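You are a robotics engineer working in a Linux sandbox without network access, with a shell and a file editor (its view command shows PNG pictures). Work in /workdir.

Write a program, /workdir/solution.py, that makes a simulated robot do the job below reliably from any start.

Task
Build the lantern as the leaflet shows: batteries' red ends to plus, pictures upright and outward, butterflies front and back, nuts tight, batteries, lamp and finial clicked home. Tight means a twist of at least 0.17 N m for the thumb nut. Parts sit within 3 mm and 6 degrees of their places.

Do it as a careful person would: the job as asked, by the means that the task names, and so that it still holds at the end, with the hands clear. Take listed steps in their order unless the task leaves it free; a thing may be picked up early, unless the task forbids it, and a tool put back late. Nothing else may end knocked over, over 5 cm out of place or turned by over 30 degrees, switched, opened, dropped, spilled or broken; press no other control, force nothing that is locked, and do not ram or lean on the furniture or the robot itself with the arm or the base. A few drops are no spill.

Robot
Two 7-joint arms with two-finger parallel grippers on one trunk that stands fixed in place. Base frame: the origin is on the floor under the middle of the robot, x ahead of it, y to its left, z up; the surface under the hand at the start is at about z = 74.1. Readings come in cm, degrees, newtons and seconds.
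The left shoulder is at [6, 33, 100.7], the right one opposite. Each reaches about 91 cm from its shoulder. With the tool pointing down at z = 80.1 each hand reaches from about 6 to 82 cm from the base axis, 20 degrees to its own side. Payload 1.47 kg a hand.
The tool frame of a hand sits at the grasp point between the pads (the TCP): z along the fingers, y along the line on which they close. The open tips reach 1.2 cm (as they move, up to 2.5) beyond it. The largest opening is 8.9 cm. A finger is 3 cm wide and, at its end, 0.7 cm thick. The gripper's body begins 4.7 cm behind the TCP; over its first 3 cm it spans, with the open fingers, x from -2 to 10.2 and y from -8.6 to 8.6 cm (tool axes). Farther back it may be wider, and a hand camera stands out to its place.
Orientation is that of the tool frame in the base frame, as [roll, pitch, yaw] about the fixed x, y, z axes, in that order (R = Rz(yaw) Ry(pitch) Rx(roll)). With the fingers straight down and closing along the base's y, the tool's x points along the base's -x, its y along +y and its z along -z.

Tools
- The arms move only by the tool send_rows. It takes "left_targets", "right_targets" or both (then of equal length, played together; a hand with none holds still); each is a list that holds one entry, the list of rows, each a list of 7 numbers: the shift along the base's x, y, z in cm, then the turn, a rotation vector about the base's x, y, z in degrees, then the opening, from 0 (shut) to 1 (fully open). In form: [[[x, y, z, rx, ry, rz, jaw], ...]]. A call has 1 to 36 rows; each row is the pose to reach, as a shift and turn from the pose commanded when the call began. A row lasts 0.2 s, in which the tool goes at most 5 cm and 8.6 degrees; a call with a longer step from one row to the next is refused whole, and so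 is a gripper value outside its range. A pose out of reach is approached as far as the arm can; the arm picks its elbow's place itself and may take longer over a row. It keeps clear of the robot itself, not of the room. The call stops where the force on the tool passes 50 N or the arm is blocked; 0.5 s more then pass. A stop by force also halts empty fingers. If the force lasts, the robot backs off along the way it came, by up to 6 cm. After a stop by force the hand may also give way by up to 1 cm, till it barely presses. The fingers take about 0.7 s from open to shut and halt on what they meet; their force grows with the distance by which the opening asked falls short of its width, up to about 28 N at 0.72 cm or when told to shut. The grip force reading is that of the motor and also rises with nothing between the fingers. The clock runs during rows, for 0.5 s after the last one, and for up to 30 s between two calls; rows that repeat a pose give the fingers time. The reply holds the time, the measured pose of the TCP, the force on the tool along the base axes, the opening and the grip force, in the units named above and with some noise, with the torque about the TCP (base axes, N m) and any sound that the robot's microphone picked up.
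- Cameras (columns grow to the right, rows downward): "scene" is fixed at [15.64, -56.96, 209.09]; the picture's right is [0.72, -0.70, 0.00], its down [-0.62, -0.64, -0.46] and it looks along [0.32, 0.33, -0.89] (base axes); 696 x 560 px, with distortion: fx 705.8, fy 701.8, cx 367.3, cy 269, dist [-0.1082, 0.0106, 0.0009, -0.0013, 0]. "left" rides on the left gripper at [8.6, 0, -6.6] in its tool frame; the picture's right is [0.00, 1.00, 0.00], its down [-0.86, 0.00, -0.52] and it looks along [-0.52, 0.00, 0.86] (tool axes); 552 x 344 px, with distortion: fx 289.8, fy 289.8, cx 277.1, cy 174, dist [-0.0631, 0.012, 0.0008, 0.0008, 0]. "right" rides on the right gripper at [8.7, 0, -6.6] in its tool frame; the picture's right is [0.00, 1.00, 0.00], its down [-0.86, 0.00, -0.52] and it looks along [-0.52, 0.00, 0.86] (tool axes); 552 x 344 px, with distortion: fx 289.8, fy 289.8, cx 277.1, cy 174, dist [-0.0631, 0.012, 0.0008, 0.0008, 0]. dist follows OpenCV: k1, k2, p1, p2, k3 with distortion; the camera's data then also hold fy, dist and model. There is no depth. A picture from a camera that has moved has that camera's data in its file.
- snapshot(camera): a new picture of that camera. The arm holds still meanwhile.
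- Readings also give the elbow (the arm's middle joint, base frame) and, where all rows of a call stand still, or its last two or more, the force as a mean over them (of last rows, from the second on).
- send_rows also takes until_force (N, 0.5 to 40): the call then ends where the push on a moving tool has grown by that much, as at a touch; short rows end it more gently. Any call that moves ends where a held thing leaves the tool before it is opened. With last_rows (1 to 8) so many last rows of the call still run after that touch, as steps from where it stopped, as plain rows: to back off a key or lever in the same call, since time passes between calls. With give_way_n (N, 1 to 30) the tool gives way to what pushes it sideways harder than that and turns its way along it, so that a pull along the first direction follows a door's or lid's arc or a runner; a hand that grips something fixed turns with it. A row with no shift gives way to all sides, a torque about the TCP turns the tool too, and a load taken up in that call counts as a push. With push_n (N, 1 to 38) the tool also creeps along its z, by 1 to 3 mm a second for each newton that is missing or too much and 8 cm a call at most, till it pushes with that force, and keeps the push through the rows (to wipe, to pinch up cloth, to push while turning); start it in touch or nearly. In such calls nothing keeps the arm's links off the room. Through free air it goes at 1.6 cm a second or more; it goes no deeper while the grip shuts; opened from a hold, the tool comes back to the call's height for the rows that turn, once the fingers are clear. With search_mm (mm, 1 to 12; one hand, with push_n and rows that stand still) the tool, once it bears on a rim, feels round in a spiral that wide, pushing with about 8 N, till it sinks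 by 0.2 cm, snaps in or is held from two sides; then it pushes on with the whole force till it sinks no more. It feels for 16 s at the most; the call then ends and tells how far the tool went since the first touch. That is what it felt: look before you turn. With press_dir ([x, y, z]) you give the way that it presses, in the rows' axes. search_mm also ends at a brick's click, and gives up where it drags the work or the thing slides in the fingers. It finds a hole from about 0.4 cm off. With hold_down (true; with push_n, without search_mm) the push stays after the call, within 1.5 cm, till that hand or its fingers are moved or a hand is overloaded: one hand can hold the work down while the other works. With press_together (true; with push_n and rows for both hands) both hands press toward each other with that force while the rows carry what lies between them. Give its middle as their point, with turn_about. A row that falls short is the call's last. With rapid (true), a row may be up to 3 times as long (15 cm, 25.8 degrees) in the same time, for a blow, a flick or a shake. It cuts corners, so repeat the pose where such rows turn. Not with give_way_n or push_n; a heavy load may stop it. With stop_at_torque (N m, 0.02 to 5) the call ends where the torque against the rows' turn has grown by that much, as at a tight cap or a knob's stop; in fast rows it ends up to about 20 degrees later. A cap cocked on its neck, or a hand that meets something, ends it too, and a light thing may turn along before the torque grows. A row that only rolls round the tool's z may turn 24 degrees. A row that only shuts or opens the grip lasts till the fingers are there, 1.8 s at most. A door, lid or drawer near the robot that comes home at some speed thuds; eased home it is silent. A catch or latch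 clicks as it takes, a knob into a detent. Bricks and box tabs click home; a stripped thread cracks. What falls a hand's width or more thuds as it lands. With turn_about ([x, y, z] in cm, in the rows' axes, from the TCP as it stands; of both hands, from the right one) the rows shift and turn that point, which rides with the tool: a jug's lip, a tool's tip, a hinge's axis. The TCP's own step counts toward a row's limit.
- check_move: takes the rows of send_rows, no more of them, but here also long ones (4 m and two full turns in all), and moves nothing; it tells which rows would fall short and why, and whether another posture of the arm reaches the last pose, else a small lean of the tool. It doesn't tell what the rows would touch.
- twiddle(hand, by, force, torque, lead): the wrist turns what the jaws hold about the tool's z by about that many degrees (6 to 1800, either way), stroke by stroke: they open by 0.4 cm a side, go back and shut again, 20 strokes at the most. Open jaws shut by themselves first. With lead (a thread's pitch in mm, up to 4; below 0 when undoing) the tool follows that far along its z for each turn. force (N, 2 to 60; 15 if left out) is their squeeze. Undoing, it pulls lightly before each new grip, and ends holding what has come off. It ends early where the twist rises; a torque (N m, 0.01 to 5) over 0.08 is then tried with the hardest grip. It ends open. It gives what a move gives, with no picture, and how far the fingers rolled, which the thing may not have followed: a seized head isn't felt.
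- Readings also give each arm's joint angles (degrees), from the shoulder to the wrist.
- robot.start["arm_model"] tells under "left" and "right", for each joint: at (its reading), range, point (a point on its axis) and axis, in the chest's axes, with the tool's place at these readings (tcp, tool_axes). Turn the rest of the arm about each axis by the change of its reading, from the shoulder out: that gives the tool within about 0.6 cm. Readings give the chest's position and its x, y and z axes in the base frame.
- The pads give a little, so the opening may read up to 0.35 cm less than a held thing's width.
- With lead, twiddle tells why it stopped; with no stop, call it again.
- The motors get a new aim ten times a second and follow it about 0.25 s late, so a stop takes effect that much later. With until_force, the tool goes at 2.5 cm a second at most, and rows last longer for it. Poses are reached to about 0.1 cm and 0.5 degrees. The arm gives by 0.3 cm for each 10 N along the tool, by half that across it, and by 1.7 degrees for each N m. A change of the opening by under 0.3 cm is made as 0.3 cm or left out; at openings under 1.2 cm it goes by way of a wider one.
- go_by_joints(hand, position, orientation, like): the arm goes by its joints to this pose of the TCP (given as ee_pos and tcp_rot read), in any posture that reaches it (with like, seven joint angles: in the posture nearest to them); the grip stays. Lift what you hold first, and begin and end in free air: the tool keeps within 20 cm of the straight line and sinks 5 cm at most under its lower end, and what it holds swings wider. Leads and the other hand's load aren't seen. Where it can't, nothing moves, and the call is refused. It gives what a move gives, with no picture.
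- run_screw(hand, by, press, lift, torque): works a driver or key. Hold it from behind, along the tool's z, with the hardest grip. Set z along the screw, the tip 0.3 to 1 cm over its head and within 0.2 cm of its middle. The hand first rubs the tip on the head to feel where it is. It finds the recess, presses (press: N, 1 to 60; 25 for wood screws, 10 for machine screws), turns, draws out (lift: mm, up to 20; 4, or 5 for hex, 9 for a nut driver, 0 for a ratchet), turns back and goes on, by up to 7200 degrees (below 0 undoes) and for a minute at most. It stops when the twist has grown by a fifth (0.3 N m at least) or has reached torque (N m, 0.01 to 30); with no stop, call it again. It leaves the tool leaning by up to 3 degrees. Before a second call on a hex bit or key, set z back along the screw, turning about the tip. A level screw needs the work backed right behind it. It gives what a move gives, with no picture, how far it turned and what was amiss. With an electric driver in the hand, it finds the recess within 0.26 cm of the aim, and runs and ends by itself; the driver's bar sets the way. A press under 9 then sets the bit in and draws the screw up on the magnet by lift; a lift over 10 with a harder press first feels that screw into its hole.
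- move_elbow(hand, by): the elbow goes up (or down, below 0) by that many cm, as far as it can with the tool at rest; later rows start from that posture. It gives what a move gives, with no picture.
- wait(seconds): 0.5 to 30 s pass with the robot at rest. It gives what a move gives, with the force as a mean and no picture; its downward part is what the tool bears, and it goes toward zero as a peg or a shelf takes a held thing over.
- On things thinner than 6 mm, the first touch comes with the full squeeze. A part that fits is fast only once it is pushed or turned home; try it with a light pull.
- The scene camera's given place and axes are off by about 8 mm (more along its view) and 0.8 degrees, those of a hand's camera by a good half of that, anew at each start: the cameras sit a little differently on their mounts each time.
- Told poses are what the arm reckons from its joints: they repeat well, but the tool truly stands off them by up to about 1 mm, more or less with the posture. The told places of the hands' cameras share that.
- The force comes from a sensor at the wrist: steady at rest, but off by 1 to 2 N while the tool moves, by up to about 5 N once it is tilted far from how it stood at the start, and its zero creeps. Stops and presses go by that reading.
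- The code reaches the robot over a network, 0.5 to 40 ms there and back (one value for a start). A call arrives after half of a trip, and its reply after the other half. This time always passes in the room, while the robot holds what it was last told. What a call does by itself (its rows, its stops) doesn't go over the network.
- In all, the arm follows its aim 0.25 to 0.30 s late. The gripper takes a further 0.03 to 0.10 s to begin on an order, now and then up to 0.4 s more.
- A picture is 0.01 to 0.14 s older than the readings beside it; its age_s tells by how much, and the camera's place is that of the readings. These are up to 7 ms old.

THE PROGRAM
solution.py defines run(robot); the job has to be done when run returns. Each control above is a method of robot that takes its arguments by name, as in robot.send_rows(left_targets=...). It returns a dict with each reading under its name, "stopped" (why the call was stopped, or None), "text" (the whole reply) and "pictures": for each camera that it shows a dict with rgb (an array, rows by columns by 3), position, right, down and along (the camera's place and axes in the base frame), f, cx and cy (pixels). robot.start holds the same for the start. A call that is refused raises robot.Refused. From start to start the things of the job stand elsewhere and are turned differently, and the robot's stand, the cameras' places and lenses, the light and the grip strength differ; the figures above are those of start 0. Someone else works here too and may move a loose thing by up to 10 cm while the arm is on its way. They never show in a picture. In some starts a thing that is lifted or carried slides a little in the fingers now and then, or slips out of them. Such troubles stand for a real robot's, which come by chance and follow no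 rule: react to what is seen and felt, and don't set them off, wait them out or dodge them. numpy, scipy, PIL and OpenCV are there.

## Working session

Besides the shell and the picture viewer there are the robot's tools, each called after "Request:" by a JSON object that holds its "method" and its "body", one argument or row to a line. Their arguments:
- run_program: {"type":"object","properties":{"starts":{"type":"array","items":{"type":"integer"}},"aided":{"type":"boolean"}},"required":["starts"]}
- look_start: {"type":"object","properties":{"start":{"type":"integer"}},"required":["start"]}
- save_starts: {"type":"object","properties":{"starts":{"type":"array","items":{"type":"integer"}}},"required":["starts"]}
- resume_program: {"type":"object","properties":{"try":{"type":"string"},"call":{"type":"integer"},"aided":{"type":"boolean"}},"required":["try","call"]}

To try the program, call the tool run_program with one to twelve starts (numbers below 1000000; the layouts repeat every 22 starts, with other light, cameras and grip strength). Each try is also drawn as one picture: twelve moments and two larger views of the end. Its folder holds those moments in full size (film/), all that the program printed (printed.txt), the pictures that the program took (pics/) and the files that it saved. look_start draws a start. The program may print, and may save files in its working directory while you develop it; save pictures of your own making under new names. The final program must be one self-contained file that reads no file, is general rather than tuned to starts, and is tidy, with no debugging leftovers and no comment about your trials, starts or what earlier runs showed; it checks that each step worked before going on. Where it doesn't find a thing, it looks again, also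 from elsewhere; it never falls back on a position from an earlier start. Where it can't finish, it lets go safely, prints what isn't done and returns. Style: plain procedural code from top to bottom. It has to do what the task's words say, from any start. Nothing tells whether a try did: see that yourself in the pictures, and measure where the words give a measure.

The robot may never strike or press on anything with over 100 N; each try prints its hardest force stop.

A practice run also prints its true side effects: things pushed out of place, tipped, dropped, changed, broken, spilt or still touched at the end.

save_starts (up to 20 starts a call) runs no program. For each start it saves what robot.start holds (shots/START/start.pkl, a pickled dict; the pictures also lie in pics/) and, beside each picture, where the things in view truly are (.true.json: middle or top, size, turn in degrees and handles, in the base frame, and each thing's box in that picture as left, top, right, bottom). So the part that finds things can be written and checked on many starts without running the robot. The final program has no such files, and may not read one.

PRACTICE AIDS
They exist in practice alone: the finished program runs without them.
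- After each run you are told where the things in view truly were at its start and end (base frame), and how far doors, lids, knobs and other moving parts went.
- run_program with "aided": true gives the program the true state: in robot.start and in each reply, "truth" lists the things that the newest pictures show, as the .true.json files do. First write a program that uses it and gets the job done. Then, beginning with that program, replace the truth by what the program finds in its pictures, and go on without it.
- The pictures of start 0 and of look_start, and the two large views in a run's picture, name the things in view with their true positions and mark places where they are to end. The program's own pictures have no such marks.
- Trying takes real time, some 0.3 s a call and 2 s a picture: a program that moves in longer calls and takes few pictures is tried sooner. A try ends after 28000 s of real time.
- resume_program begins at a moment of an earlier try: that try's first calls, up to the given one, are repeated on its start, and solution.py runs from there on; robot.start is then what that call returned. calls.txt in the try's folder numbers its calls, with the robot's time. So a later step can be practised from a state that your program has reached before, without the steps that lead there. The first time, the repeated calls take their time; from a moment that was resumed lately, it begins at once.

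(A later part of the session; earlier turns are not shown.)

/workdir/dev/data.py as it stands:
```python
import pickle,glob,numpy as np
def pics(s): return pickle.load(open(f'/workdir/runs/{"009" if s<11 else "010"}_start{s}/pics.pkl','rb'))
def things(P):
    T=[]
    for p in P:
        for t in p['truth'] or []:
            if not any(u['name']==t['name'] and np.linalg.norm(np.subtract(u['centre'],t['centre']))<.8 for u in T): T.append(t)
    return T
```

```bash
cd /workdir && cat src/25_kinds.py src/35_find.py && cat dev/wrap.py && cat dev/mk.sh
```

```text
def lying(radius, middle):
    return shift(-middle, 0, radius) @ turn(Y, 90)


def upside_down(height):
    return shift(z=height) @ turn(X, 180)


def toppled(angles, middle, period, twists):
    """The rests of a panel that has tipped by these angles towards its picture's side."""
    return [(shift(0, middle * np.sin(np.radians(angle)), 0.15) @ turn(X, angle), period, twists) for angle in angles]


def pinches(middle, width, depth, headings, slants):
    """Ways to pinch a part round the origin of the pose middle, coming down its z or slanting about the line on
    which the fingers close. The tips go as far as depth past that point."""
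    return [(middle @ turn(Z, around) @ turn(Y, 180 + slant), width, depth)
            for around in headings for slant in sorted({sign * slant for slant in slants for sign in (1, -1)})]


UPRIGHT, IN_RACK = np.eye(4), shift(z=0.6)
ROUND, SQUARE = range(0, 360, 15), range(0, 360, 90)
SLANTS = (0, 10, 20, 28, 35, 45)
PANELS = ("butterfly", "tulip")
PANEL_PINCHES = (pinches(shift(z=8.1), 7.8, 0.6, (90, 270), SLANTS + (55, 62))
                 + sum((pinches(shift(z=z), 7.8, 0.6, (90, 270), (50, 70, 90, 110, 130)) for z in (1.7, 4.35, 7)), []))

# For each kind: its shape, how many there are, the ways to pinch it, the ways it may rest, and more of them after a
# fall. A rest is a pose, the turn after which the colours look the same, and the twists that only the edges tell apart.
KINDS = {
    "base": {"shape": base_shape(), "count": 1, "rests": [(UPRIGHT, 90, (0, 90))],
             "pinches": pinches(shift(z=2.7), 5.7, 0.7, (90, 270), [0])},
    "frame": {"shape": frame_shape(), "count": 1, "rests": [(UPRIGHT, 90, [0])],
              "pinches": sum((pinches(turn(Z, side) @ shift(0, 4.4, 0.55), 3.2, 0.4, (0, 180), SLANTS) for side in SQUARE), [])},
    "butterfly": {"shape": panel_shape(("blue", -3.3, 3.3, 7.4, 8.3), ("orange", -3, 3, 4.2, 6.8)), "count": 2,
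                  "rests": [(IN_RACK, 180, (0, 180))], "falls": toppled([-90], 6, 360, [0]), "pinches": PANEL_PINCHES},
    "tulip": {"shape": panel_shape(("crimson", -1.7, 1.7, 4.6, 7.4)), "count": 2,
              "rests": [(IN_RACK, 0, range(0, 360, 24))], "falls": toppled([-90], 6, 0, range(0, 360, 24)), "pinches": PANEL_PINCHES},
    "panel's back": {"shape": block("paper", -3.9, 3.9, -0.15, 0.15, 0, 8.7), "count": 0,
                     "rests": [], "falls": toppled([90], 4.35, 90, (0, 90))},
    "rack": {"shape": rack_shape(), "count": 1},
    "leaflet": {"shape": leaflet_shape(), "count": 1, "rests": [(turn(X, -30), 360, [0])]},
    "roof": {"shape": roof_shape(), "count": 1, "rests": [(UPRIGHT, 0, [0])],
             "pinches": pinches(shift(z=3.3), 2.98, 0.6, ROUND, SLANTS[:4])},
    "lamp": {"shape": lamp_shape(), "count": 1, "rests": [(UPRIGHT, 90, (0, 90))],
             "pinches": pinches(shift(z=3.2), 2.4, 0.8, ROUND, [0]) + pinches(shift(z=1.5), 5.8, 0.8, (0, 180), SLANTS[1:])
             + pinches(shift(z=1.5), 6.3, 0.8, (90, 270), SLANTS[1:])},
    "shade": {"shape": shade_shape(), "count": 1, "rests": [(UPRIGHT, 0, [0]), (lying(1.6, 2.6), 180, [0])],
              "pinches": pinches(shift(z=4.2), 3.2, 1.2, ROUND, SLANTS + (90,))},
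    "post": {"shape": post_shape(), "count": 4, "rests": [(UPRIGHT, 0, (0, 30, 60)), (lying(1.1, 4.6), 180, [0])],
             "pinches": pinches(shift(z=8), 2.2, 1.2, SQUARE, SLANTS) + pinches(shift(z=4.6), 2.2, 1, SQUARE, (70, 90, 110))},
    "battery": {"shape": battery_shape(), "count": 2, "rests": [(lying(0.7, 0), 360, [0])],
                "pinches": pinches(UPRIGHT, 1.4, 0.35, (0, 180, -8, 8, 172, 188), [90 + way * slant for slant in SLANTS for way in (-1, 1)])
                + pinches(turn(Y, -90), 5, 0.55, (90, 270), SLANTS)},
    "finial": {"shape": finial_shape(), "count": 1, "rests": [(UPRIGHT, 0, [0]), (lying(0.93, 1.7) @ turn(Y, -6), 360, [0])],
               "pinches": pinches(shift(z=2.1), 2.3, 0.9, ROUND, SLANTS + (55, 70, 90, 110))
               + pinches(shift(z=1.65) @ turn(Y, -90), 3.3, 0.9, (90, 270), SLANTS)},
    "nut": {"shape": nut_shape(), "count": 4, "rests": [(UPRIGHT, 0, [0])],
            "falls": [(upside_down(1.4), 0, [0]), (lying(1.12, 0.9), 180, (0, 180))],
            "pinches": pinches(shift(z=0.9), 2.24, 0.55, ROUND, SLANTS + (55, 90, 125, 135, 145, 160, 180))},
}
PARTS = [kind for kind in KINDS if "pinches" in KINDS[kind]]


# ---------------------------------------------------------------- finding things

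# Ranges of hue, saturation and brightness, in a picture that is scaled so that the table is a grey of brightness 1.
COLOURS = {
    "wood": (2, 37, 0.22, 2, 0.15, 1.7), "black": (-999, 999, -1, 0.22, -1, 0.75), "white": (-999, 999, -1, 0.18, 1.36, 9),
    "paper": (-999, 999, -1, 0.3, 1.25, 9), "amber": (28, 60, 0.28, 2, 0.3, 9), "brass": (25, 72, 0.27, 2, 0.4, 9),
    "blue": (184, 226, 0.2, 2, 0.4, 9), "orange": (7, 32, 0.5, 2, 0.4, 9), "crimson": (-26, 8, 0.48, 2, 0.3, 9),
    "teal": (158, 197, 0.35, 2, 0.3, 9), "green": (95, 156, 0.24, 2, 0.3, 9), "red": (-17, 19, 0.45, 2, 0.8, 9),
    "pink": (-55, -3, 0.26, 2, 0.6, 9), "bare": (-999, 999, -1, 0.2, 0.62, 9),
}
LEAST_SUPPORT = 0.25

# How things are looked for: whether they may have fallen over, on which levels over the table, how far their height
# and their two tilts may be off, and the least quality that counts as found.
AS_LAID = {"fallen": False, "levels": [0], "slack": (0.1, 0.2, 0.2), "least": 0.2}
FALLEN = {**AS_LAID, "fallen": True, "slack": (0.02, 0.2, 0.2), "least": 0.4}
PROPPED = {"fallen": True, "levels": (0.3, PLATE_TOP, FRAME_TOP), "slack": (0.5, 5, 5), "least": 0.33}


def tint(view, colour):
    """How much each pixel is of a colour, from 0 to 1."""
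    if colour not in view["tints"]:
        hue, saturation, value = cv2.split(cv2.cvtColor(cv2.blur(view["image"], (3, 3)) / view["table"], cv2.COLOR_RGB2HSV))
        h0, h1, s0, s1, v0, v1 = COLOURS[colour]
        inside = np.minimum.reduce([((h1 - h0) / 2 - np.abs(wrapped(hue - (h0 + h1) / 2))) / 8, (saturation - s0) / 0.12,
                                    (s1 - saturation) / 0.12, (value - v0) / 0.2, (v1 - value) / 0.2])
        view["tints"][colour] = np.uint8(np.clip(inside + 0.5, 0, 1) * view["open"])
    return view["tints"][colour]


def colour_spots(shape):
    """For each colour of a shape, points that lie well inside its solids of that colour."""
    spots = {}
    for solid in shape["solids"]:
        if solid["colour"]:
            middle, half = solid["cloud"].mean(axis=0), np.ptp(solid["cloud"], axis=0) / 2
            spots.setdefault(solid["colour"], []).extend(middle + (solid["cloud"] - middle) * np.maximum(1 - 0.5 / half, 0.5))
    return {colour: np.random.default_rng(0).permutation(points)[:40] for colour, points in spots.items()}


def spots_around(points):
    """Points beside a group of points, each as high as the highest of those near it."""
    trials = (points[:, None] + 1.5 * circle(12)).reshape(-1, 3)
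    gaps = length(trials[:, None, :2] - points[:, :2])
    trials[:, 2] = np.where(gaps < 2.2, points[:, 2], 0).max(axis=1)
    return trials[gaps.min(axis=1) > 1.35]


def colour_map(views, colour, level):
    """For a grid of points, the share of the views that show a colour there."""
    shown, seen = np.zeros(level.shape[:2], np.float32), np.zeros(level.shape[:2], np.float32)
    for view in views:
        pixels = pixels_of(view, level)
        shown += sample(tint(view, colour), pixels)
        seen += sample(view["open"], pixels)
    return shown / (seen + 40)


def likely_places(views, shape, rest, period, middle, reach):
    """Places on the level of middle and within reach of it where the colours of a resting shape show, the best first."""
    cell, footprint = 0.4, apply(rest, cloud_of(shape))[:, :2]
    xs, ys = [np.arange(-r, r, cell) for r in reach]
    grid = np.stack(np.meshgrid(xs, ys, [0]), -1)[:, :, 0] + middle
    maps, patterns = {}, []
    for colour, spots in colour_spots(shape).items():
        inside = apply(rest, spots)
        outside = spots_around(inside)
        beyond = length(outside[:, None, :2] - footprint).min(axis=1) > 0.6
        outside = outside[beyond] if beyond.sum() > 3 else outside
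        patterns.append((colour, inside, outside[::len(outside) // 30 + 1]))
    best, best_yaw = np.zeros(grid.shape[:2]), np.zeros(grid.shape[:2])
    for yaw in range(0, max(period, 1), 5 if np.ptp(footprint) > 10 else 10):
        scores = []
        for colour, inside, outside in patterns:
            scores.append(0)
            for points, weight in ((inside, 1 / len(inside)), (outside, -0.5 / len(outside))):
                for x, y, z in np.rint(apply(turn(Z, yaw), points) / [cell, cell, 0.7]).astype(int):
                    if (colour, z) not in maps:
                        maps[colour, z] = np.pad(colour_map(views, colour, grid + 0.7 * z * Z), 64)
                    scores[-1] += weight * maps[colour, z][64 + y:, 64 + x:][:len(ys), :len(xs)]
        score = np.prod(np.maximum(scores, 0), axis=0) ** (1 / len(scores))
        best, best_yaw = np.maximum(best, score), np.where(score > best, yaw, best_yaw)
    peaks = np.argwhere((best >= cv2.dilate(best, np.ones((9, 9)))) & (best > max(0.15, 0.3 * best.max())))
    return [shift(*grid[row, column]) @ turn(Z, best_yaw[row, column]) for row, column in sorted(peaks, key=lambda peak: -best[tuple(peak)])]


def colour_support(views, shape, pose, screens, unseen=0.0):
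    """How well the views show the shape's colours where it is, from 0 to 1."""
    shares = []
    for colour, spots in colour_spots(shape).items():
        spots = apply(pose, spots)
        covers = screens + [({"solids": [solid]}, pose) for solid in shape["solids"] if solid["colour"] != colour]
        shown = np.concatenate([sample(tint(view, colour), pixels_of(view, spots)[None])[0][in_sight(view, spots, covers)]
                                for view in views])
        shares += [shown.mean() / 255] if len(shown) > 3 else []
    return np.prod(shares) ** (1 / len(shares)) if shares else unseen


def screens_of(things):
    return [(KINDS[thing["kind"]]["shape"], thing["pose"]) for thing in things]


def points_of(thing):
    return apply(thing["pose"], cloud_of(KINDS[thing["kind"]]["shape"]))


def overlaps(thing, others):
    """Whether a thing would share its room with one of the others."""
    shape = KINDS[thing["kind"]]["shape"]
    spots = apply(thing["pose"], np.concatenate(list(colour_spots(shape).values())))
    for other_shape, pose in screens_of(others):
        local = apply(inverse(pose), spots)
        inside = [np.all(local @ solid["planes"][:, :3].T < solid["planes"][:, 3] + 0.15, axis=1) for solid in other_shape["solids"]]
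        same = other_shape is shape and length(pose[:3, 3] - thing["pose"][:3, 3]) < 1.2 + 0.3 * np.ptp(cloud_of(shape)[:, 0])
        if same or np.any(inside, axis=0).mean() > 0.1:
            return True
    return False


def examined(views, kind, pose, others, slack=AS_LAID["slack"], unseen=0.0):
    """The thing of a kind that fits the views best near a pose, with how well it does as its "quality"."""
    shape, screens = KINDS[kind]["shape"], screens_of(others)
    wide = [0.35 + 0.04 * np.ptp(cloud_of(shape)[:, 0]), 0.5, *slack, 7]
    for spread in (wide, wide, [0.15, 0.15, *np.minimum(slack, (0.1, 0.5, 0.5)), 2]):
        pivot = shift(*apply(pose, cloud_of(shape).mean(axis=0))) @ turn(Z, heading(pose[:3, 1]) - 90)
        pose, support = fit_pose(views, shape, pose, spread, screens, pivot)
    return {"kind": kind, "pose": pose, "seat": None, "quality": support * np.sqrt(colour_support(views, shape, pose, screens, unseen))}


def find(views, kind, middle, reach, others, count, how):
    """Up to count things of a kind that rest within reach of a point on the table."""
    shape, found, chosen = KINDS[kind]["shape"], [], []
    rests = KINDS[kind]["rests"] + (KINDS[kind].get("falls", []) if how["fallen"] else [])
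    for (rest, period, twists), level in itertools.product(rests, how["levels"]):
        places = likely_places(views, shape, rest, period, middle + level * Z, reach)[:40]
        poses = (place @ turn(Z, twist) @ rest for place in places for twist in twists)
        likely = (pose for pose in poses if not overlaps({"kind": kind, "pose": pose}, others)
                  and colour_support(views, shape, pose, screens_of(others)) > 0.25)
        found += [examined(views, kind, pose, others, how["slack"]) for pose in itertools.islice(likely, (3 * count + 2) * len(twists))]
    for thing in sorted(found, key=lambda thing: -thing["quality"]):
        if thing["quality"] > how["least"] and not overlaps(thing, others + chosen):
            chosen.append(thing)
    return chosen[:count]


def plus_side(views, pose):
    """The base's pose, turned so that its x points to the red plus marks."""
    def redness(turned):
        marks = apply(turned, np.concatenate([0.15 * circle(4) + [1, y, PLATE_TOP] for y in (-1.4, 1.4)]))
        shown = np.concatenate([sample(view["image"], pixels_of(view, marks)[None])[0][in_sight(view, marks, [])] for view in views])
        return np.mean(np.log((shown[:, 0] + 5) / (shown[:, 1] + 5))) if len(shown) else 0
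    return max(pose, pose @ turn(Z, 180), key=redness)


# ---- development wrapper
import pickle, time, traceback, os
np.set_printoptions(precision=2, suppress=True, linewidth=220)
DEV = dict(n=0, log=[], truth=None, t=0)
def fmt(a):
    if isinstance(a, str): return a
    try: return str(np.round(np.array(a, float), 2).tolist()).replace(', ', ' ')
    except Exception: return str(a)
def trace(*a): print(*a, file=open('trace.txt', 'a'))
def note(*a): trace(f"#{DEV['n']} t{DEV['t']:.0f}", *map(fmt, a))
def checkpoint(shop, todo):
    note('=== STEP', len(steps()) - len(todo), todo[0]['kind'] if todo else 'end', 'cpu', time.process_time())
    pickle.dump((DEV['n'], {k: v for k, v in shop.items() if k not in ('robot', 'reply')}, {k: v for k, v in shop['reply'].items() if k != 'pictures'}), open(f'state{len(steps()) - len(todo)}.pkl', 'wb'))
class Spy:
    def __init__(s, r): s.r = r; s.start = r.start; s.Refused = r.Refused
    def __getattr__(s, name):
        def call(**kw):
            try: r = getattr(s.r, name)(**kw)
            except s.Refused as e:
                DEV['log'].append((name, kw, str(e))); note('REFUSED', name, str(e)[:200]); raise
            DEV['n'] += 1; DEV['t'] = r.get('time_s', DEV['t']); q = dict(r)
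            q['pictures'] = {c: {**p, 'rgb': cv2.imencode('.png', np.asarray(p['rgb']))[1]} for c, p in (r.get('pictures') or {}).items()}
            DEV['log'].append((name, kw, q))
            if name == 'snapshot': DEV['truth'] = r.get('truth')
            else:
                h = kw.get('hand') or ('left' if 'left_targets' in kw else 'right')
                extra = [l for l in r['text'].split('\n') if not l.startswith(('left_', 'right_', 'chest', 'time_s')) and 'joints allow' not in l]
                opts = {k: v for k, v in kw.items() if k not in ('hand', 'like', 'position', 'orientation') and not k.endswith('targets')}
                if h + '_ee_pos' in r: trace(f"   .{DEV['n']} {name[:4]} {h[0]}", opts or '', fmt(r[h + '_ee_pos']), 'F', fmt(r[h + '_force']), 'T', fmt(r[h + '_wrist_torque']), 'o', r[h + '_opening'], *extra)
            return r
        return call
real_run = run
def run(robot):
    try:
        if RESUME:
            k, (n, shop, _) = RESUME; shop['robot'] = Spy(robot); shop['reply'] = _; DEV['n'] = n
            resumed(shop, k)
        else: real_run(Spy(robot))
    except Exception: trace(traceback.format_exc()[-1500:]); print(traceback.format_exc()[-150:])
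    finally:
        pickle.dump(({k: v for k, v in robot.start.items() if k != 'pictures'}, DEV['log']), open('log.pkl', 'wb')); note('END cpu', time.process_time())
def resumed(shop, k): build(shop, steps()[k:])
RESUME = None
#!/bin/bash
# dev/mk.sh            -> dev solution.py ; dev/mk.sh RUN STEP -> resume version (prints call number)
cd /workdir; cat src/*.py dev/wrap.py > solution.py
if [ -n "$1" ]; then python - "$@" <<'P'
import sys,pickle,base64,zlib
b=open(f'runs/{sys.argv[1]}/state{sys.argv[2]}.pkl','rb').read();print('call',pickle.loads(b)[0])
open('solution.py','a').write(f"import base64,zlib\nRESUME=({sys.argv[2]},pickle.loads(zlib.decompress(base64.b64decode({base64.b64encode(zlib.compress(b))!r}))))\n")
P
fi
[ -n "$3" ] && cat "$3" >> solution.py
python -m py_compile solution.py
```

```bash
cd /workdir && cat src/20_shapes.py && cat dev/off.py dev/ed.py dev/p.sh && ls dev
```

```text
# ---------------------------------------------------------------- shapes
# A shape is a dict of lists. Its convex "solids" hide what lies behind them; each has a colour, planes (normal and
# offset) and a cloud of points that the hands keep clear of. Its "edges" (rows of point and tangent) and the
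# outlines of its "cones", which depend on the view, are matched to pictures.

def join(*shapes):
    return {key: [item for shape in shapes for item in shape.get(key, [])] for key in ("solids", "edges", "cones")}


def line(start, end):
    start, end = np.array(start, float), np.array(end, float)
    count = int(np.clip(length(end - start) / 0.22, 1, 28))
    points = start + np.outer((np.arange(count) + 0.5) / count, end - start)
    return {"edges": [np.c_[points, np.tile(unit(end - start), (count, 1))]]}


def outline(corners):
    return join(*[line(a, b) for a, b in zip(corners, np.roll(corners, -1, axis=0))])


def rectangle(x0, x1, y0, y1, z):
    return np.array([[x0, y0, z], [x1, y0, z], [x1, y1, z], [x0, y1, z]], float)


def prism(corners, height):
    return join(outline(corners), outline(corners + height * Z), *[line(c, c + height * Z) for c in corners])


def circle(count):
    angles = np.arange(count) * 2 * np.pi / count
    return np.c_[np.cos(angles), np.sin(angles), np.zeros(count)]


def ring(radius, z, x=0.0, y=0.0):
    out = circle(int(np.clip(radius * 36, 16, 72)))
    return {"edges": [np.c_[out * radius + [x, y, z], np.cross(Z, out)]]}


def bulk(colour, x0, x1, y0, y1, z0, z1):
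    """A box whose edges are not looked for."""
    low, high = np.sort([[x0, y0, z0], [x1, y1, z1]], axis=0)
    ticks = [np.linspace(a, b, min(int((b - a) / 0.7) + 2, 24)) for a, b in zip(low, high)]
    return {"solids": [{"colour": colour, "planes": np.c_[np.r_[np.eye(3), -np.eye(3)], np.r_[high, -low]],
                        "cloud": np.stack(np.meshgrid(*ticks), -1).reshape(-1, 3)}]}


def block(colour, x0, x1, y0, y1, z0, z1):
    return join(bulk(colour, x0, x1, y0, y1, z0, z1), prism(rectangle(x0, x1, y0, y1, z0), z1 - z0))


def lathe(colour, profile, x=0.0, y=0.0, rings=None):
    """A round body from (radius, z) pairs; rings lists the pairs that show as an edge."""
    out = circle(16)
    pieces = [ring(*profile[i], x, y) for i in (range(len(profile)) if rings is None else rings)]
    for (r0, z0), (r1, z1) in zip(profile, profile[1:]):
        if z1 > z0:
            slope = (r1 - r0) / (z1 - z0)
            sides = np.c_[out - slope * Z, out @ [x, y, 0] + 0.98 * r0 - slope * z0] / np.hypot(1, slope)
            levels = np.linspace(z0, z1, int(np.hypot(z1 - z0, r1 - r0) / 0.7) + 2)
            cloud = np.concatenate([out[::1 if r0 > 1 else 2] * (r0 + slope * (z - z0)) + [x, y, z] for z in levels])
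            solid = {"colour": colour, "planes": np.r_[sides, [[0, 0, 1, z1], [0, 0, -1, -z0]]], "cloud": cloud}
            pieces.append({"solids": [solid], "cones": [(x, y, z0, z1, r0, slope)]})
    return join(*pieces)


def cloud_of(shape):
    return np.concatenate([solid["cloud"] for solid in shape["solids"]])


def edges_seen_from(shape, eye):
    """The edges of a shape, with the outlines that its round parts show to an eye."""
    edges = list(shape["edges"])
    for x, y, z0, z1, r0, slope in shape["cones"]:
        away = eye[:2] - [x, y]
        cosine = (r0 + slope * (eye[2] - z0)) / max(length(away), 1e-6)
        if abs(cosine) < 0.97:
            for angle in np.arctan2(away[1], away[0]) + np.array([1, -1]) * np.arccos(cosine):
                out = np.array([np.cos(angle), np.sin(angle), 0])
                edges += line(out * r0 + [x, y, z0], out * (r0 + slope * (z1 - z0)) + [x, y, z1])["edges"]
    return np.concatenate(edges)


def hidden_by(shape, pose, points, eye, margin):
    """Which points the solids of a shape at a pose, grown by margin, hide from an eye."""
    points, eye = apply(inverse(pose), points), apply(inverse(pose), eye)
    hidden = np.zeros(len(points), bool)
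    for solid in shape["solids"]:
        planes = solid["planes"]
        room = planes[:, 3:] + margin - planes[:, :3] @ points.T
        rate = planes[:, :3] @ (eye - points).T
        crossing = room / np.where(np.abs(rate) < 1e-9, 1e-9, rate)
        hidden |= np.where(rate <= -1e-9, crossing, 0).max(axis=0) < np.where(rate > -1e-9, crossing, 1).min(axis=0)
    return hidden


# ---------------------------------------------------------------- the kit's parts and the gripper

RODS = [(-4.6, -4.6), (4.6, -4.6), (4.6, 4.6), (-4.6, 4.6)]
PLATE_TOP, FRAME_TOP, ROD_TOP = 1.8, 11.7, 12.8
FULL_OPENING, LETTING_GO = 8.88, 0.5


def base_shape():
    """The plus marks lie towards x, the front towards -y."""
    pieces = [block("wood", -6.8, 6.8, -6.8, 6.8, 0, PLATE_TOP), bulk("black", -2.85, 2.85, -2.6, 2.6, 1.7, 1.82),
              outline(rectangle(-2.85, 2.85, -2.6, 2.6, 1.82))]
    pieces += [block(None, side * 2.6, side * 2.85, -2.6, 2.6, PLATE_TOP, 3.4) for side in (-1, 1)]
    for x, y in RODS:
        pieces += [outline(rectangle(x - 1.15, x + 1.15, y - 1.15, y + 1.15, PLATE_TOP)),
                   lathe(None, [(0.25, 2.3), (0.25, ROD_TOP)], x, y, rings=[])]
    return join(*pieces)


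def battery_shape():
    """The red end lies towards z."""
    return join(lathe("green", [(0.7, -2.42), (0.7, 1.05)]), lathe("red", [(0.7, 1.05), (0.7, 2.42)], rings=[1]))


def lamp_shape():
    return join(block(None, -3.15, 3.15, -2.9, 2.9, 0, 2.26), bulk("white", -3.15, 3.15, -2.9, 2.9, 2.2, 2.26),
                lathe(None, [(1.2, 2.26), (1.2, 3.9)]), lathe(None, [(0.48, 4.0), (0.48, 4.8)], rings=[1]))


def shade_shape():
    return join(lathe("amber", [(1.6, 0), (1.6, 5.2)]), ring(1.26, 0), ring(1.26, 5.2))


def post_shape():
    side = [[-1.1, -1.1, 0], [-0.195, -1.1, 0], [-0.195, -0.63, 0], [0.195, -0.63, 0], [0.195, -1.1, 0]]
    corners = np.concatenate([apply(turn(Z, angle), side) for angle in range(0, 360, 90)])
    return join(bulk("wood", -1.1, 1.1, -1.1, 1.1, 0, 9.2), prism(corners, 9.2), ring(0.33, 0), ring(0.33, 9.2))


def panel_shape(*patches):
    """The picture faces -y; patches are its coloured areas as (colour, x0, x1, z0, z1)."""
    picture = apply(turn(X, 90), rectangle(-3.33, 3.33, 0.4, 8.3, 0.19))
    return join(block(None, -3.9, 3.9, -0.15, 0.15, 0, 8.7), outline(picture),
                *[bulk(colour, x0, x1, -0.2, -0.15, z0, z1) for colour, x0, x1, z0, z1 in patches])


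def frame_shape():
    bars = [bulk("wood", *box, 0, 1) for box in ((-6, 3.14, -6, -3.14), (3.14, 6, -6, 3.14), (-3.14, 6, 3.14, 6), (-6, -3.14, -3.14, 6))]
    return join(*bars, prism(rectangle(-6, 6, -6, 6, 0), 1), ring(3.14, 1), *[ring(0.38, 1, x, y) for x, y in RODS])


def nut_shape():
    return join(lathe(None, [(0.78, 0), (0.78, 0.3), (1.12, 0.42)], rings=[0]), lathe("brass", [(1.12, 0.42), (1.12, 1.4)]),
                ring(0.33, 0), ring(0.33, 1.4))


def roof_shape():
    return join(lathe(None, [(3.05, 0), (3.05, 0.6)], rings=[0]), lathe(None, [(0.3, 4), (0.3, 5)], rings=[1]),
                lathe("teal", [(3.8, 0.6), (3.8, 0.9), (1.49, 2.37), (1.49, 4)]))


def finial_shape():
    return join(lathe("brass", [(0.89, 0), (0.89, 1.2)]), ring(0.35, 0),
                lathe("pink", [(0.8, 1.2), (1.17, 1.69), (1.17, 2.51), (0.69, 3.25)], rings=[3]))


def rack_shape():
    rails = [block("wood", -10, 10, row + side * 0.28, row + side * 1.04, 0.6, 2) for row in (-3.3, 3.3) for side in (-1, 1)]
    return join(block("wood", -10, 10, -4.7, 4.7, 0, 0.6), *rails)


def leaflet_shape():
    """The sheet with its white margins. The room behind it counts as taken, so that no part is seen in its print."""
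    margins = [bulk("paper", x0, x1, 0, 0.1, 0, z1) for x0, x1, z1 in ((-21, 21, 1.5), (-21, -19.5, 9), (19.5, 21, 9))]
    sheet = bulk(None, -21, 21, 0.1, 0.2, 0, 29.7)
    sheet["solids"][0]["planes"] = bulk(None, -21, 21, 0.1, 15, 0, 29.7)["solids"][0]["planes"]
    return join(*margins, sheet, outline(apply(turn(X, 90), rectangle(-21, 21, 0, 29.7, 0))))


def tip_depth(opening):
    """How far the fingertips reach beyond the TCP."""
    return np.sqrt(5.5 ** 2 - (opening / 2 - 0.9) ** 2) - 3


def finger_shape(opening):
    """The fingers in the tool frame, with the edges that the hand's camera sees against the room."""
    tip = tip_depth(opening)
    pieces = []
    for side in (-1, 1):
        pad = side * opening / 2
        plate, rib, knuckle = pad + side * 0.74, pad + side * 1.43, pad + side * 3.5
        pieces += [bulk(None, -1.5, 1.55, pad, plate, tip - 4, tip), bulk(None, -0.8, 0.8, plate, rib, tip - 4, tip - 1),
                   bulk(None, -1.5, 1.5, pad, knuckle, tip - 8, tip - 3.6),
                   line([-1.43, pad, tip - 2.8], [-1.43, pad, tip - 0.5]),
                   line([-1.1, pad, tip - 0.16], [1.1, pad, tip - 0.16]),
                   line([1.5, pad + side * 0.22, tip - 0.12], [1.5, pad + side * 0.68, tip - 0.12]),
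                   line([1.55, plate, tip - 1.4], [1.55, plate, tip - 0.4]),
                   line([0.75, rib, tip - 3.3], [0.75, rib, tip - 1.3])]
    return join(*pieces)
import pickle,time,sys,os,glob
os.environ['OMP_NUM_THREADS']=os.environ['OPENBLAS_NUM_THREADS']='1'
sys.path.insert(0,'/workdir/dev')
for f in sorted(glob.glob('/workdir/src/*.py')): exec(compile(open(f).read(),f,'exec'))
cv2.setNumThreads(1)
import data
np.set_printoptions(precision=2,suppress=True,linewidth=200)
TRUTH=pickle.load(open('/workdir/dev/truth22.pkl','rb'))
def load(P,mounts=None):
    mounts=mounts or {h:np.eye(4) for h in HANDS};V=[]
    tab={h:np.median([p['rgb'][::8,::8] for p in P if p.get('hand','right')==h][:6] or [P[0]['rgb']],(0,1,2)).astype('f4') for h in HANDS}
    for p in P:
        h=p.get('hand','right')
        if 'tools' in p: T=p['tools'][h]; o=p['openings'][h]
        else: T=shift(*p['tcp'][0]);T[:3,:3]=p['tcp'][1]; o=p.get('opening',8.88)
        v=make_view(p,T,o,dict(mount=mounts[h],table=tab[h]));v.update(hand=h,tag=p['tag'],opening=o);V.append(v)
    return V,mounts
def PP(x,y,z,yaw): return shift(x,y,z)@turn(Z,yaw)
def crop(v,pts,size=400,pad=10,text=''):
    uv=pixels_of(v,pts);c=(uv.min(0)+uv.max(0))/2;r=(uv.max(0)-uv.min(0)).max()/2+pad;k=-size/2/r
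    im=cv2.warpAffine(v['image'][:,:,::-1],np.array([[k,0,size/2-k*c[0]],[0,k,size/2-k*c[1]]]),(size,size),flags=cv2.INTER_CUBIC)
    im=(255*(im.clip(0,255)/255)**.7).astype('u1')
    for q in (uv-c)*k+size/2: cv2.circle(im,tuple(np.round(q).astype(int).tolist()),1,(0,255,0),-1)
    cv2.putText(im,text,(3,14),0,.45,(0,255,255),1)
    return im
def tile(ims,cols=4,out='view/s.png'):
    ims=list(ims)
    while len(ims)%cols: ims.append(ims[0]*0)
    cv2.imwrite('/workdir/'+out,np.vstack([np.hstack(ims[i:i+cols]) for i in range(0,len(ims),cols)]))
class Log:
    """L=Log('014_start1'); L.state(k) -> shop; L.view(n, shop) -> view of snapshot call n; L.truth(n)"""
    def __init__(s,run):
        s.dir=glob.glob(f'/workdir/runs/{run}*')[0];s.start,log=pickle.load(open(s.dir+'/log.pkl','rb'));log=[l for l in log if not isinstance(l[2],str)]
        import re
        txt=open(s.dir+('/trace.txt' if os.path.exists(s.dir+'/trace.txt') else '/printed.txt')).read();s.txt=txt
        last=int(re.findall(r'#(\d+) t\d+ END',txt)[-1]);s.calls={last-len(log)+1+i:l for i,l in enumerate(log)}
    def state(s,k):
        n,shop,reply=pickle.load(open(f'{s.dir}/state{k}.pkl','rb'));shop['reply']=reply;return shop
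    def reply(s,n):
        while s.calls[n][0]=='snapshot':n-=1
        return s.calls[n][2]
    def view(s,n,shop):
        name,kw,r=s.calls[n];h=kw['camera'];p=dict(r['pictures'][h]);p['rgb']=cv2.imdecode(p['rgb'],-1);q={'reply':s.reply(n)}
        v=make_view(p,tool_of(q,h),opening_of(q,h),shop[h]['eye']);v['hand']=h;return v
    def truth(s,n): return s.calls[n][2].get('truth')
    def snaps(s,a=0,b=1e9): return [n for n,c in s.calls.items() if c[0]=='snapshot' and a<=n<=b]
def drawn(v,things=(),text='',k=1.0):
    im=(255*(v['image'][:,:,::-1].clip(0,255)/255)**.7).astype('u1');im=cv2.resize(im,None,fx=k,fy=k,interpolation=cv2.INTER_CUBIC)
    for t in things:
        e=visible_edges(v,KINDS[t['kind']]['shape'],t['pose'],screens_of([o for o in things if o is not t]))
        for q in (pixels_of(v,apply(t['pose'],e[:,:3]))+.5)*k-.5: im[int(round(q[1])),int(round(q[0]))]=(0,255,0)
    cv2.putText(im,text,(3,14),0,.5,(0,255,255),1);return im
class Replay:
    """Fake robot that answers with the logged replies from call n on."""
    class Refused(Exception): pass
    def __init__(s,L,n=0): s.L=L;s.n=n;s.start=L.start
    def __getattr__(s,name):
        def call(**kw):
            s.n+=1;nm,k,r=s.L.calls[s.n];assert nm==name,(s.n,nm,name)
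            return {**r,'pictures':{c:{**p,'rgb':cv2.imdecode(p['rgb'],-1)} for c,p in r['pictures'].items()}}
        return call
def note(*a): print('note',*[np.round(x,2) if isinstance(x,(np.ndarray,float)) else x for x in a])
def new_shop(robot):
    shop={"robot":robot,"reply":robot.start,"table":74.1,"things":[],"clutter":np.zeros((0,3)),"failed":[],"in doubt":None,"clicked":False}
    for hand in HANDS:
        shop[hand]={**read_arm(robot.start,hand),"jaw":FULL_OPENING,"load":None,"parked":False,"eye":{"mount":np.eye(4),"table":np.ones(3,np.float32)}}
        shop["reply"]=robot.move_elbow(hand=hand,by=12)
    return shop
def sub(f,a,b):
    import glob
    f=glob.glob('/workdir/src/'+f+'*')[0];s=open(f).read();assert a in s,(f,a);open(f,'w').write(s.replace(a,b))
def func(f,name,new):
    import glob,re
    f=glob.glob('/workdir/src/'+f+'*')[0];s=open(f).read();a=s.index('def '+name+'(');m=re.search(r'\n\n\n\S',s[a:]);b=a+m.start()+1 if m else len(s)
    open(f,'w').write(s[:a]+new.strip('\n')+'\n'+s[b:] if new else s[:a]+s[b+2:])
#!/bin/bash
# dev/p.sh RUN [from [to]] : compact print; notes + calls with options/stops/sounds
awk -v a=${2:-0} -v b=${3:-99999} '{ if (match($0,/^ *[.#][0-9]+/)) { s=substr($0,RSTART,RLENGTH); gsub(/[ .#]/,"",s); n=s+0 } if (n>=a && n<=b) print }' $(ls /workdir/runs/$1*/trace.txt /workdir/runs/$1*/printed.txt 2>/dev/null | tail -1) | grep -E "${PAT:-^[^ ]|^  [^ ]|heard|stopped|push_n|twid|reach}" | sed -E 's/stopped in row ([0-9]+) \((left|right) hand\): the force on the tool changed.*/STOP/; s/; the commanded pose.*//; s/-0\.0( |\])/0\1/g; s/([ \[])0\.0( |\])/\10\2/g' | cut -c1-${W:-220}
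cal0.pkl
cal22.pkl
colours.pkl
data.py
e.py
ed.py
find0.pkl
find1.pkl
g_base.py
g_parts.py
g_rack.py
lay.py
mk.sh
mont.py
off.py
old_shapes.py
p.sh
sheet.py
stats.py
t.py
t_cal.py
t_col.py
t_find.py
t_find2.py
t_find3.py
t_fing.py
t_ik.py
t_plan.py
truth22.pkl
vis0.py
wrap.py
x_nut.py
xlib.py
```

```bash
cd /workdir && ls runs | tail -8; for r in runs/021*; do grep -h "twid" $r/trace.txt | cut -c1-420 | head -14; done; cat dev/x_nut.py | head -50
```

```text
018_start14
018_start2
018_start5
018_start8
018_start9
019_start9
020_start2
021_start2
   .384 twid r {'by': 1800, 'force': 25, 'torque': 0.1, 'lead': 1.0} [35.54 8.63 89.25] F [-0.1 0.2 -0.2] T [-0.05 0.01 0.0] o 3.45 fingers rolled: 1120.0 strokes: 7
   .385 twid r {'by': 1800, 'force': 25, 'torque': 0.1, 'lead': 1.0} [35.48 8.74 89.07] F [-0.4 0.2 0.0] T [-0.05 -0.04 0.0] o 3.45 fingers rolled: 900.0 strokes: 6
   .386 twid r {'by': 1800, 'force': 25, 'torque': 0.1, 'lead': 1.0} [35.37 8.74 89.08] F [-0.4 0.3 0.1] T [-0.06 -0.05 -0.01] o 3.45 fingers rolled: 134.0 strokes: 3 stopped: the twist at the wrist rose to the torque asked for
   .388 twid r {'by': 40, 'force': 25, 'torque': 0.15, 'lead': 1.0} [35.39 8.73 89.08] F [-0.2 -0.2 -0.1] T [0.0 0.0 -0.01] o 3.45 fingers rolled: 2.0 strokes: 2 stopped: the twist at the wrist rose to the torque asked for
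   .390 twid r {'by': 40, 'force': 25, 'torque': 0.2, 'lead': 1.0} [35.41 8.72 89.09] F [0.1 -0.1 -0.1] T [-0.02 0.04 0.0] o 3.45 fingers rolled: 1.0 strokes: 2 stopped: the twist at the wrist rose to the torque asked for
   .392 twid r {'by': 40, 'force': 25, 'torque': 0.25, 'lead': 1.0} [35.39 8.73 89.09] F [0.1 -0.1 0.2] T [-0.01 0.04 -0.01] o 3.45 fingers rolled: 1.0 strokes: 2 stopped: the twist at the wrist rose to the torque asked for
   .394 twid r {'by': 40, 'force': 25, 'torque': 0.3, 'lead': 1.0} [35.38 8.74 89.09] F [-0.2 0.1 0.0] T [-0.02 -0.02 -0.01] o 3.45 fingers rolled: 1.0 strokes: 2 stopped: the twist at the wrist rose to the torque asked for
   .396 twid r {'by': 40, 'force': 25, 'torque': 0.35, 'lead': 1.0} [35.42 8.81 89.07] F [-0.7 -0.2 0.3] T [0.01 -0.09 -0.01] o 3.41 fingers rolled: 40.0 strokes: 1
   .427 twid r {'by': 1800, 'force': 25, 'torque': 0.28, 'lead': 1.0} [35.45 -0.62 89.45] F [-0.4 -0.3 0.3] T [0.03 -0.04 0.0] o 3.48 fingers rolled: 1030.0 strokes: 7
   .428 twid r {'by': 1800, 'force': 25, 'torque': 0.28, 'lead': 1.0} [35.47 -0.6 89.11] F [0.0 0.2 0.4] T [-0.05 0.02 0.0] o 3.45 fingers rolled: 900.0 strokes: 6
   .429 twid r {'by': 1800, 'force': 25, 'torque': 0.28, 'lead': 1.0} [35.32 -0.67 89.03] F [-0.5 0.0 -0.2] T [-0.02 -0.05 0.0] o 3.45 fingers rolled: 234.0 strokes: 4 stopped: the twist at the wrist rose to the torque asked for
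def nutyaw(shop,hand,tag):
    look(shop,hand);p=tool_of(shop,hand)[:3,3]
    n=[t for t in DEV['truth'] if 'nut' in t['name'] and length(np.array(t['centre'][:2])-p[:2])<1]
    b=[t for t in DEV['truth'] if 'frame' in t['name']]
    note('YAW',tag,[t['yaw'] for t in n],[t['centre'][2] for t in n],'frame',[t['yaw'] for t in b],[t['centre'] for t in b],'tool',heading(tool_of(shop,hand)[:3,0]),p[2])
NUT=[0]
def tighten(shop,hand):
    load = shop[hand]["load"]
    set_opening(shop, hand, load["width"] + LETTING_GO)
    lift(shop, hand, 0.75 - finger_height(load["grip"], load["width"]))
    nutyaw(shop,hand,'start');NUT[0]+=1
    for i in range(5):
        shop['reply']=shop['robot'].twiddle(hand=hand,by=1800,force=25,torque=.1 if NUT[0]==1 else .28,lead=1.0)
        if 'rose' in shop['reply']['text']:break
    nutyaw(shop,hand,'snug')
    if NUT[0]==1:
      for tq in (.15,.2,.25,.3,.35):
        shop['reply']=shop['robot'].twiddle(hand=hand,by=40,force=25,torque=tq,lead=1.0);nutyaw(shop,hand,f'tw {tq}')
    shop[hand]['jaw']=3.4
    for tq in (.3,.36,.42):
        set_opening(shop,hand,3.04);set_opening(shop,hand,0);push_down(shop,hand,12)
        push_down(shop,hand,12,-1.*np.arange(1,37),stop_at_torque=tq);s=shop['reply']['stopped'];nutyaw(shop,hand,f'do {tq} {bool(s)}')
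        if not s: ease_off(shop,hand);break
    return True
def resumed(shop,k): build(shop,steps()[k:k+2])
```

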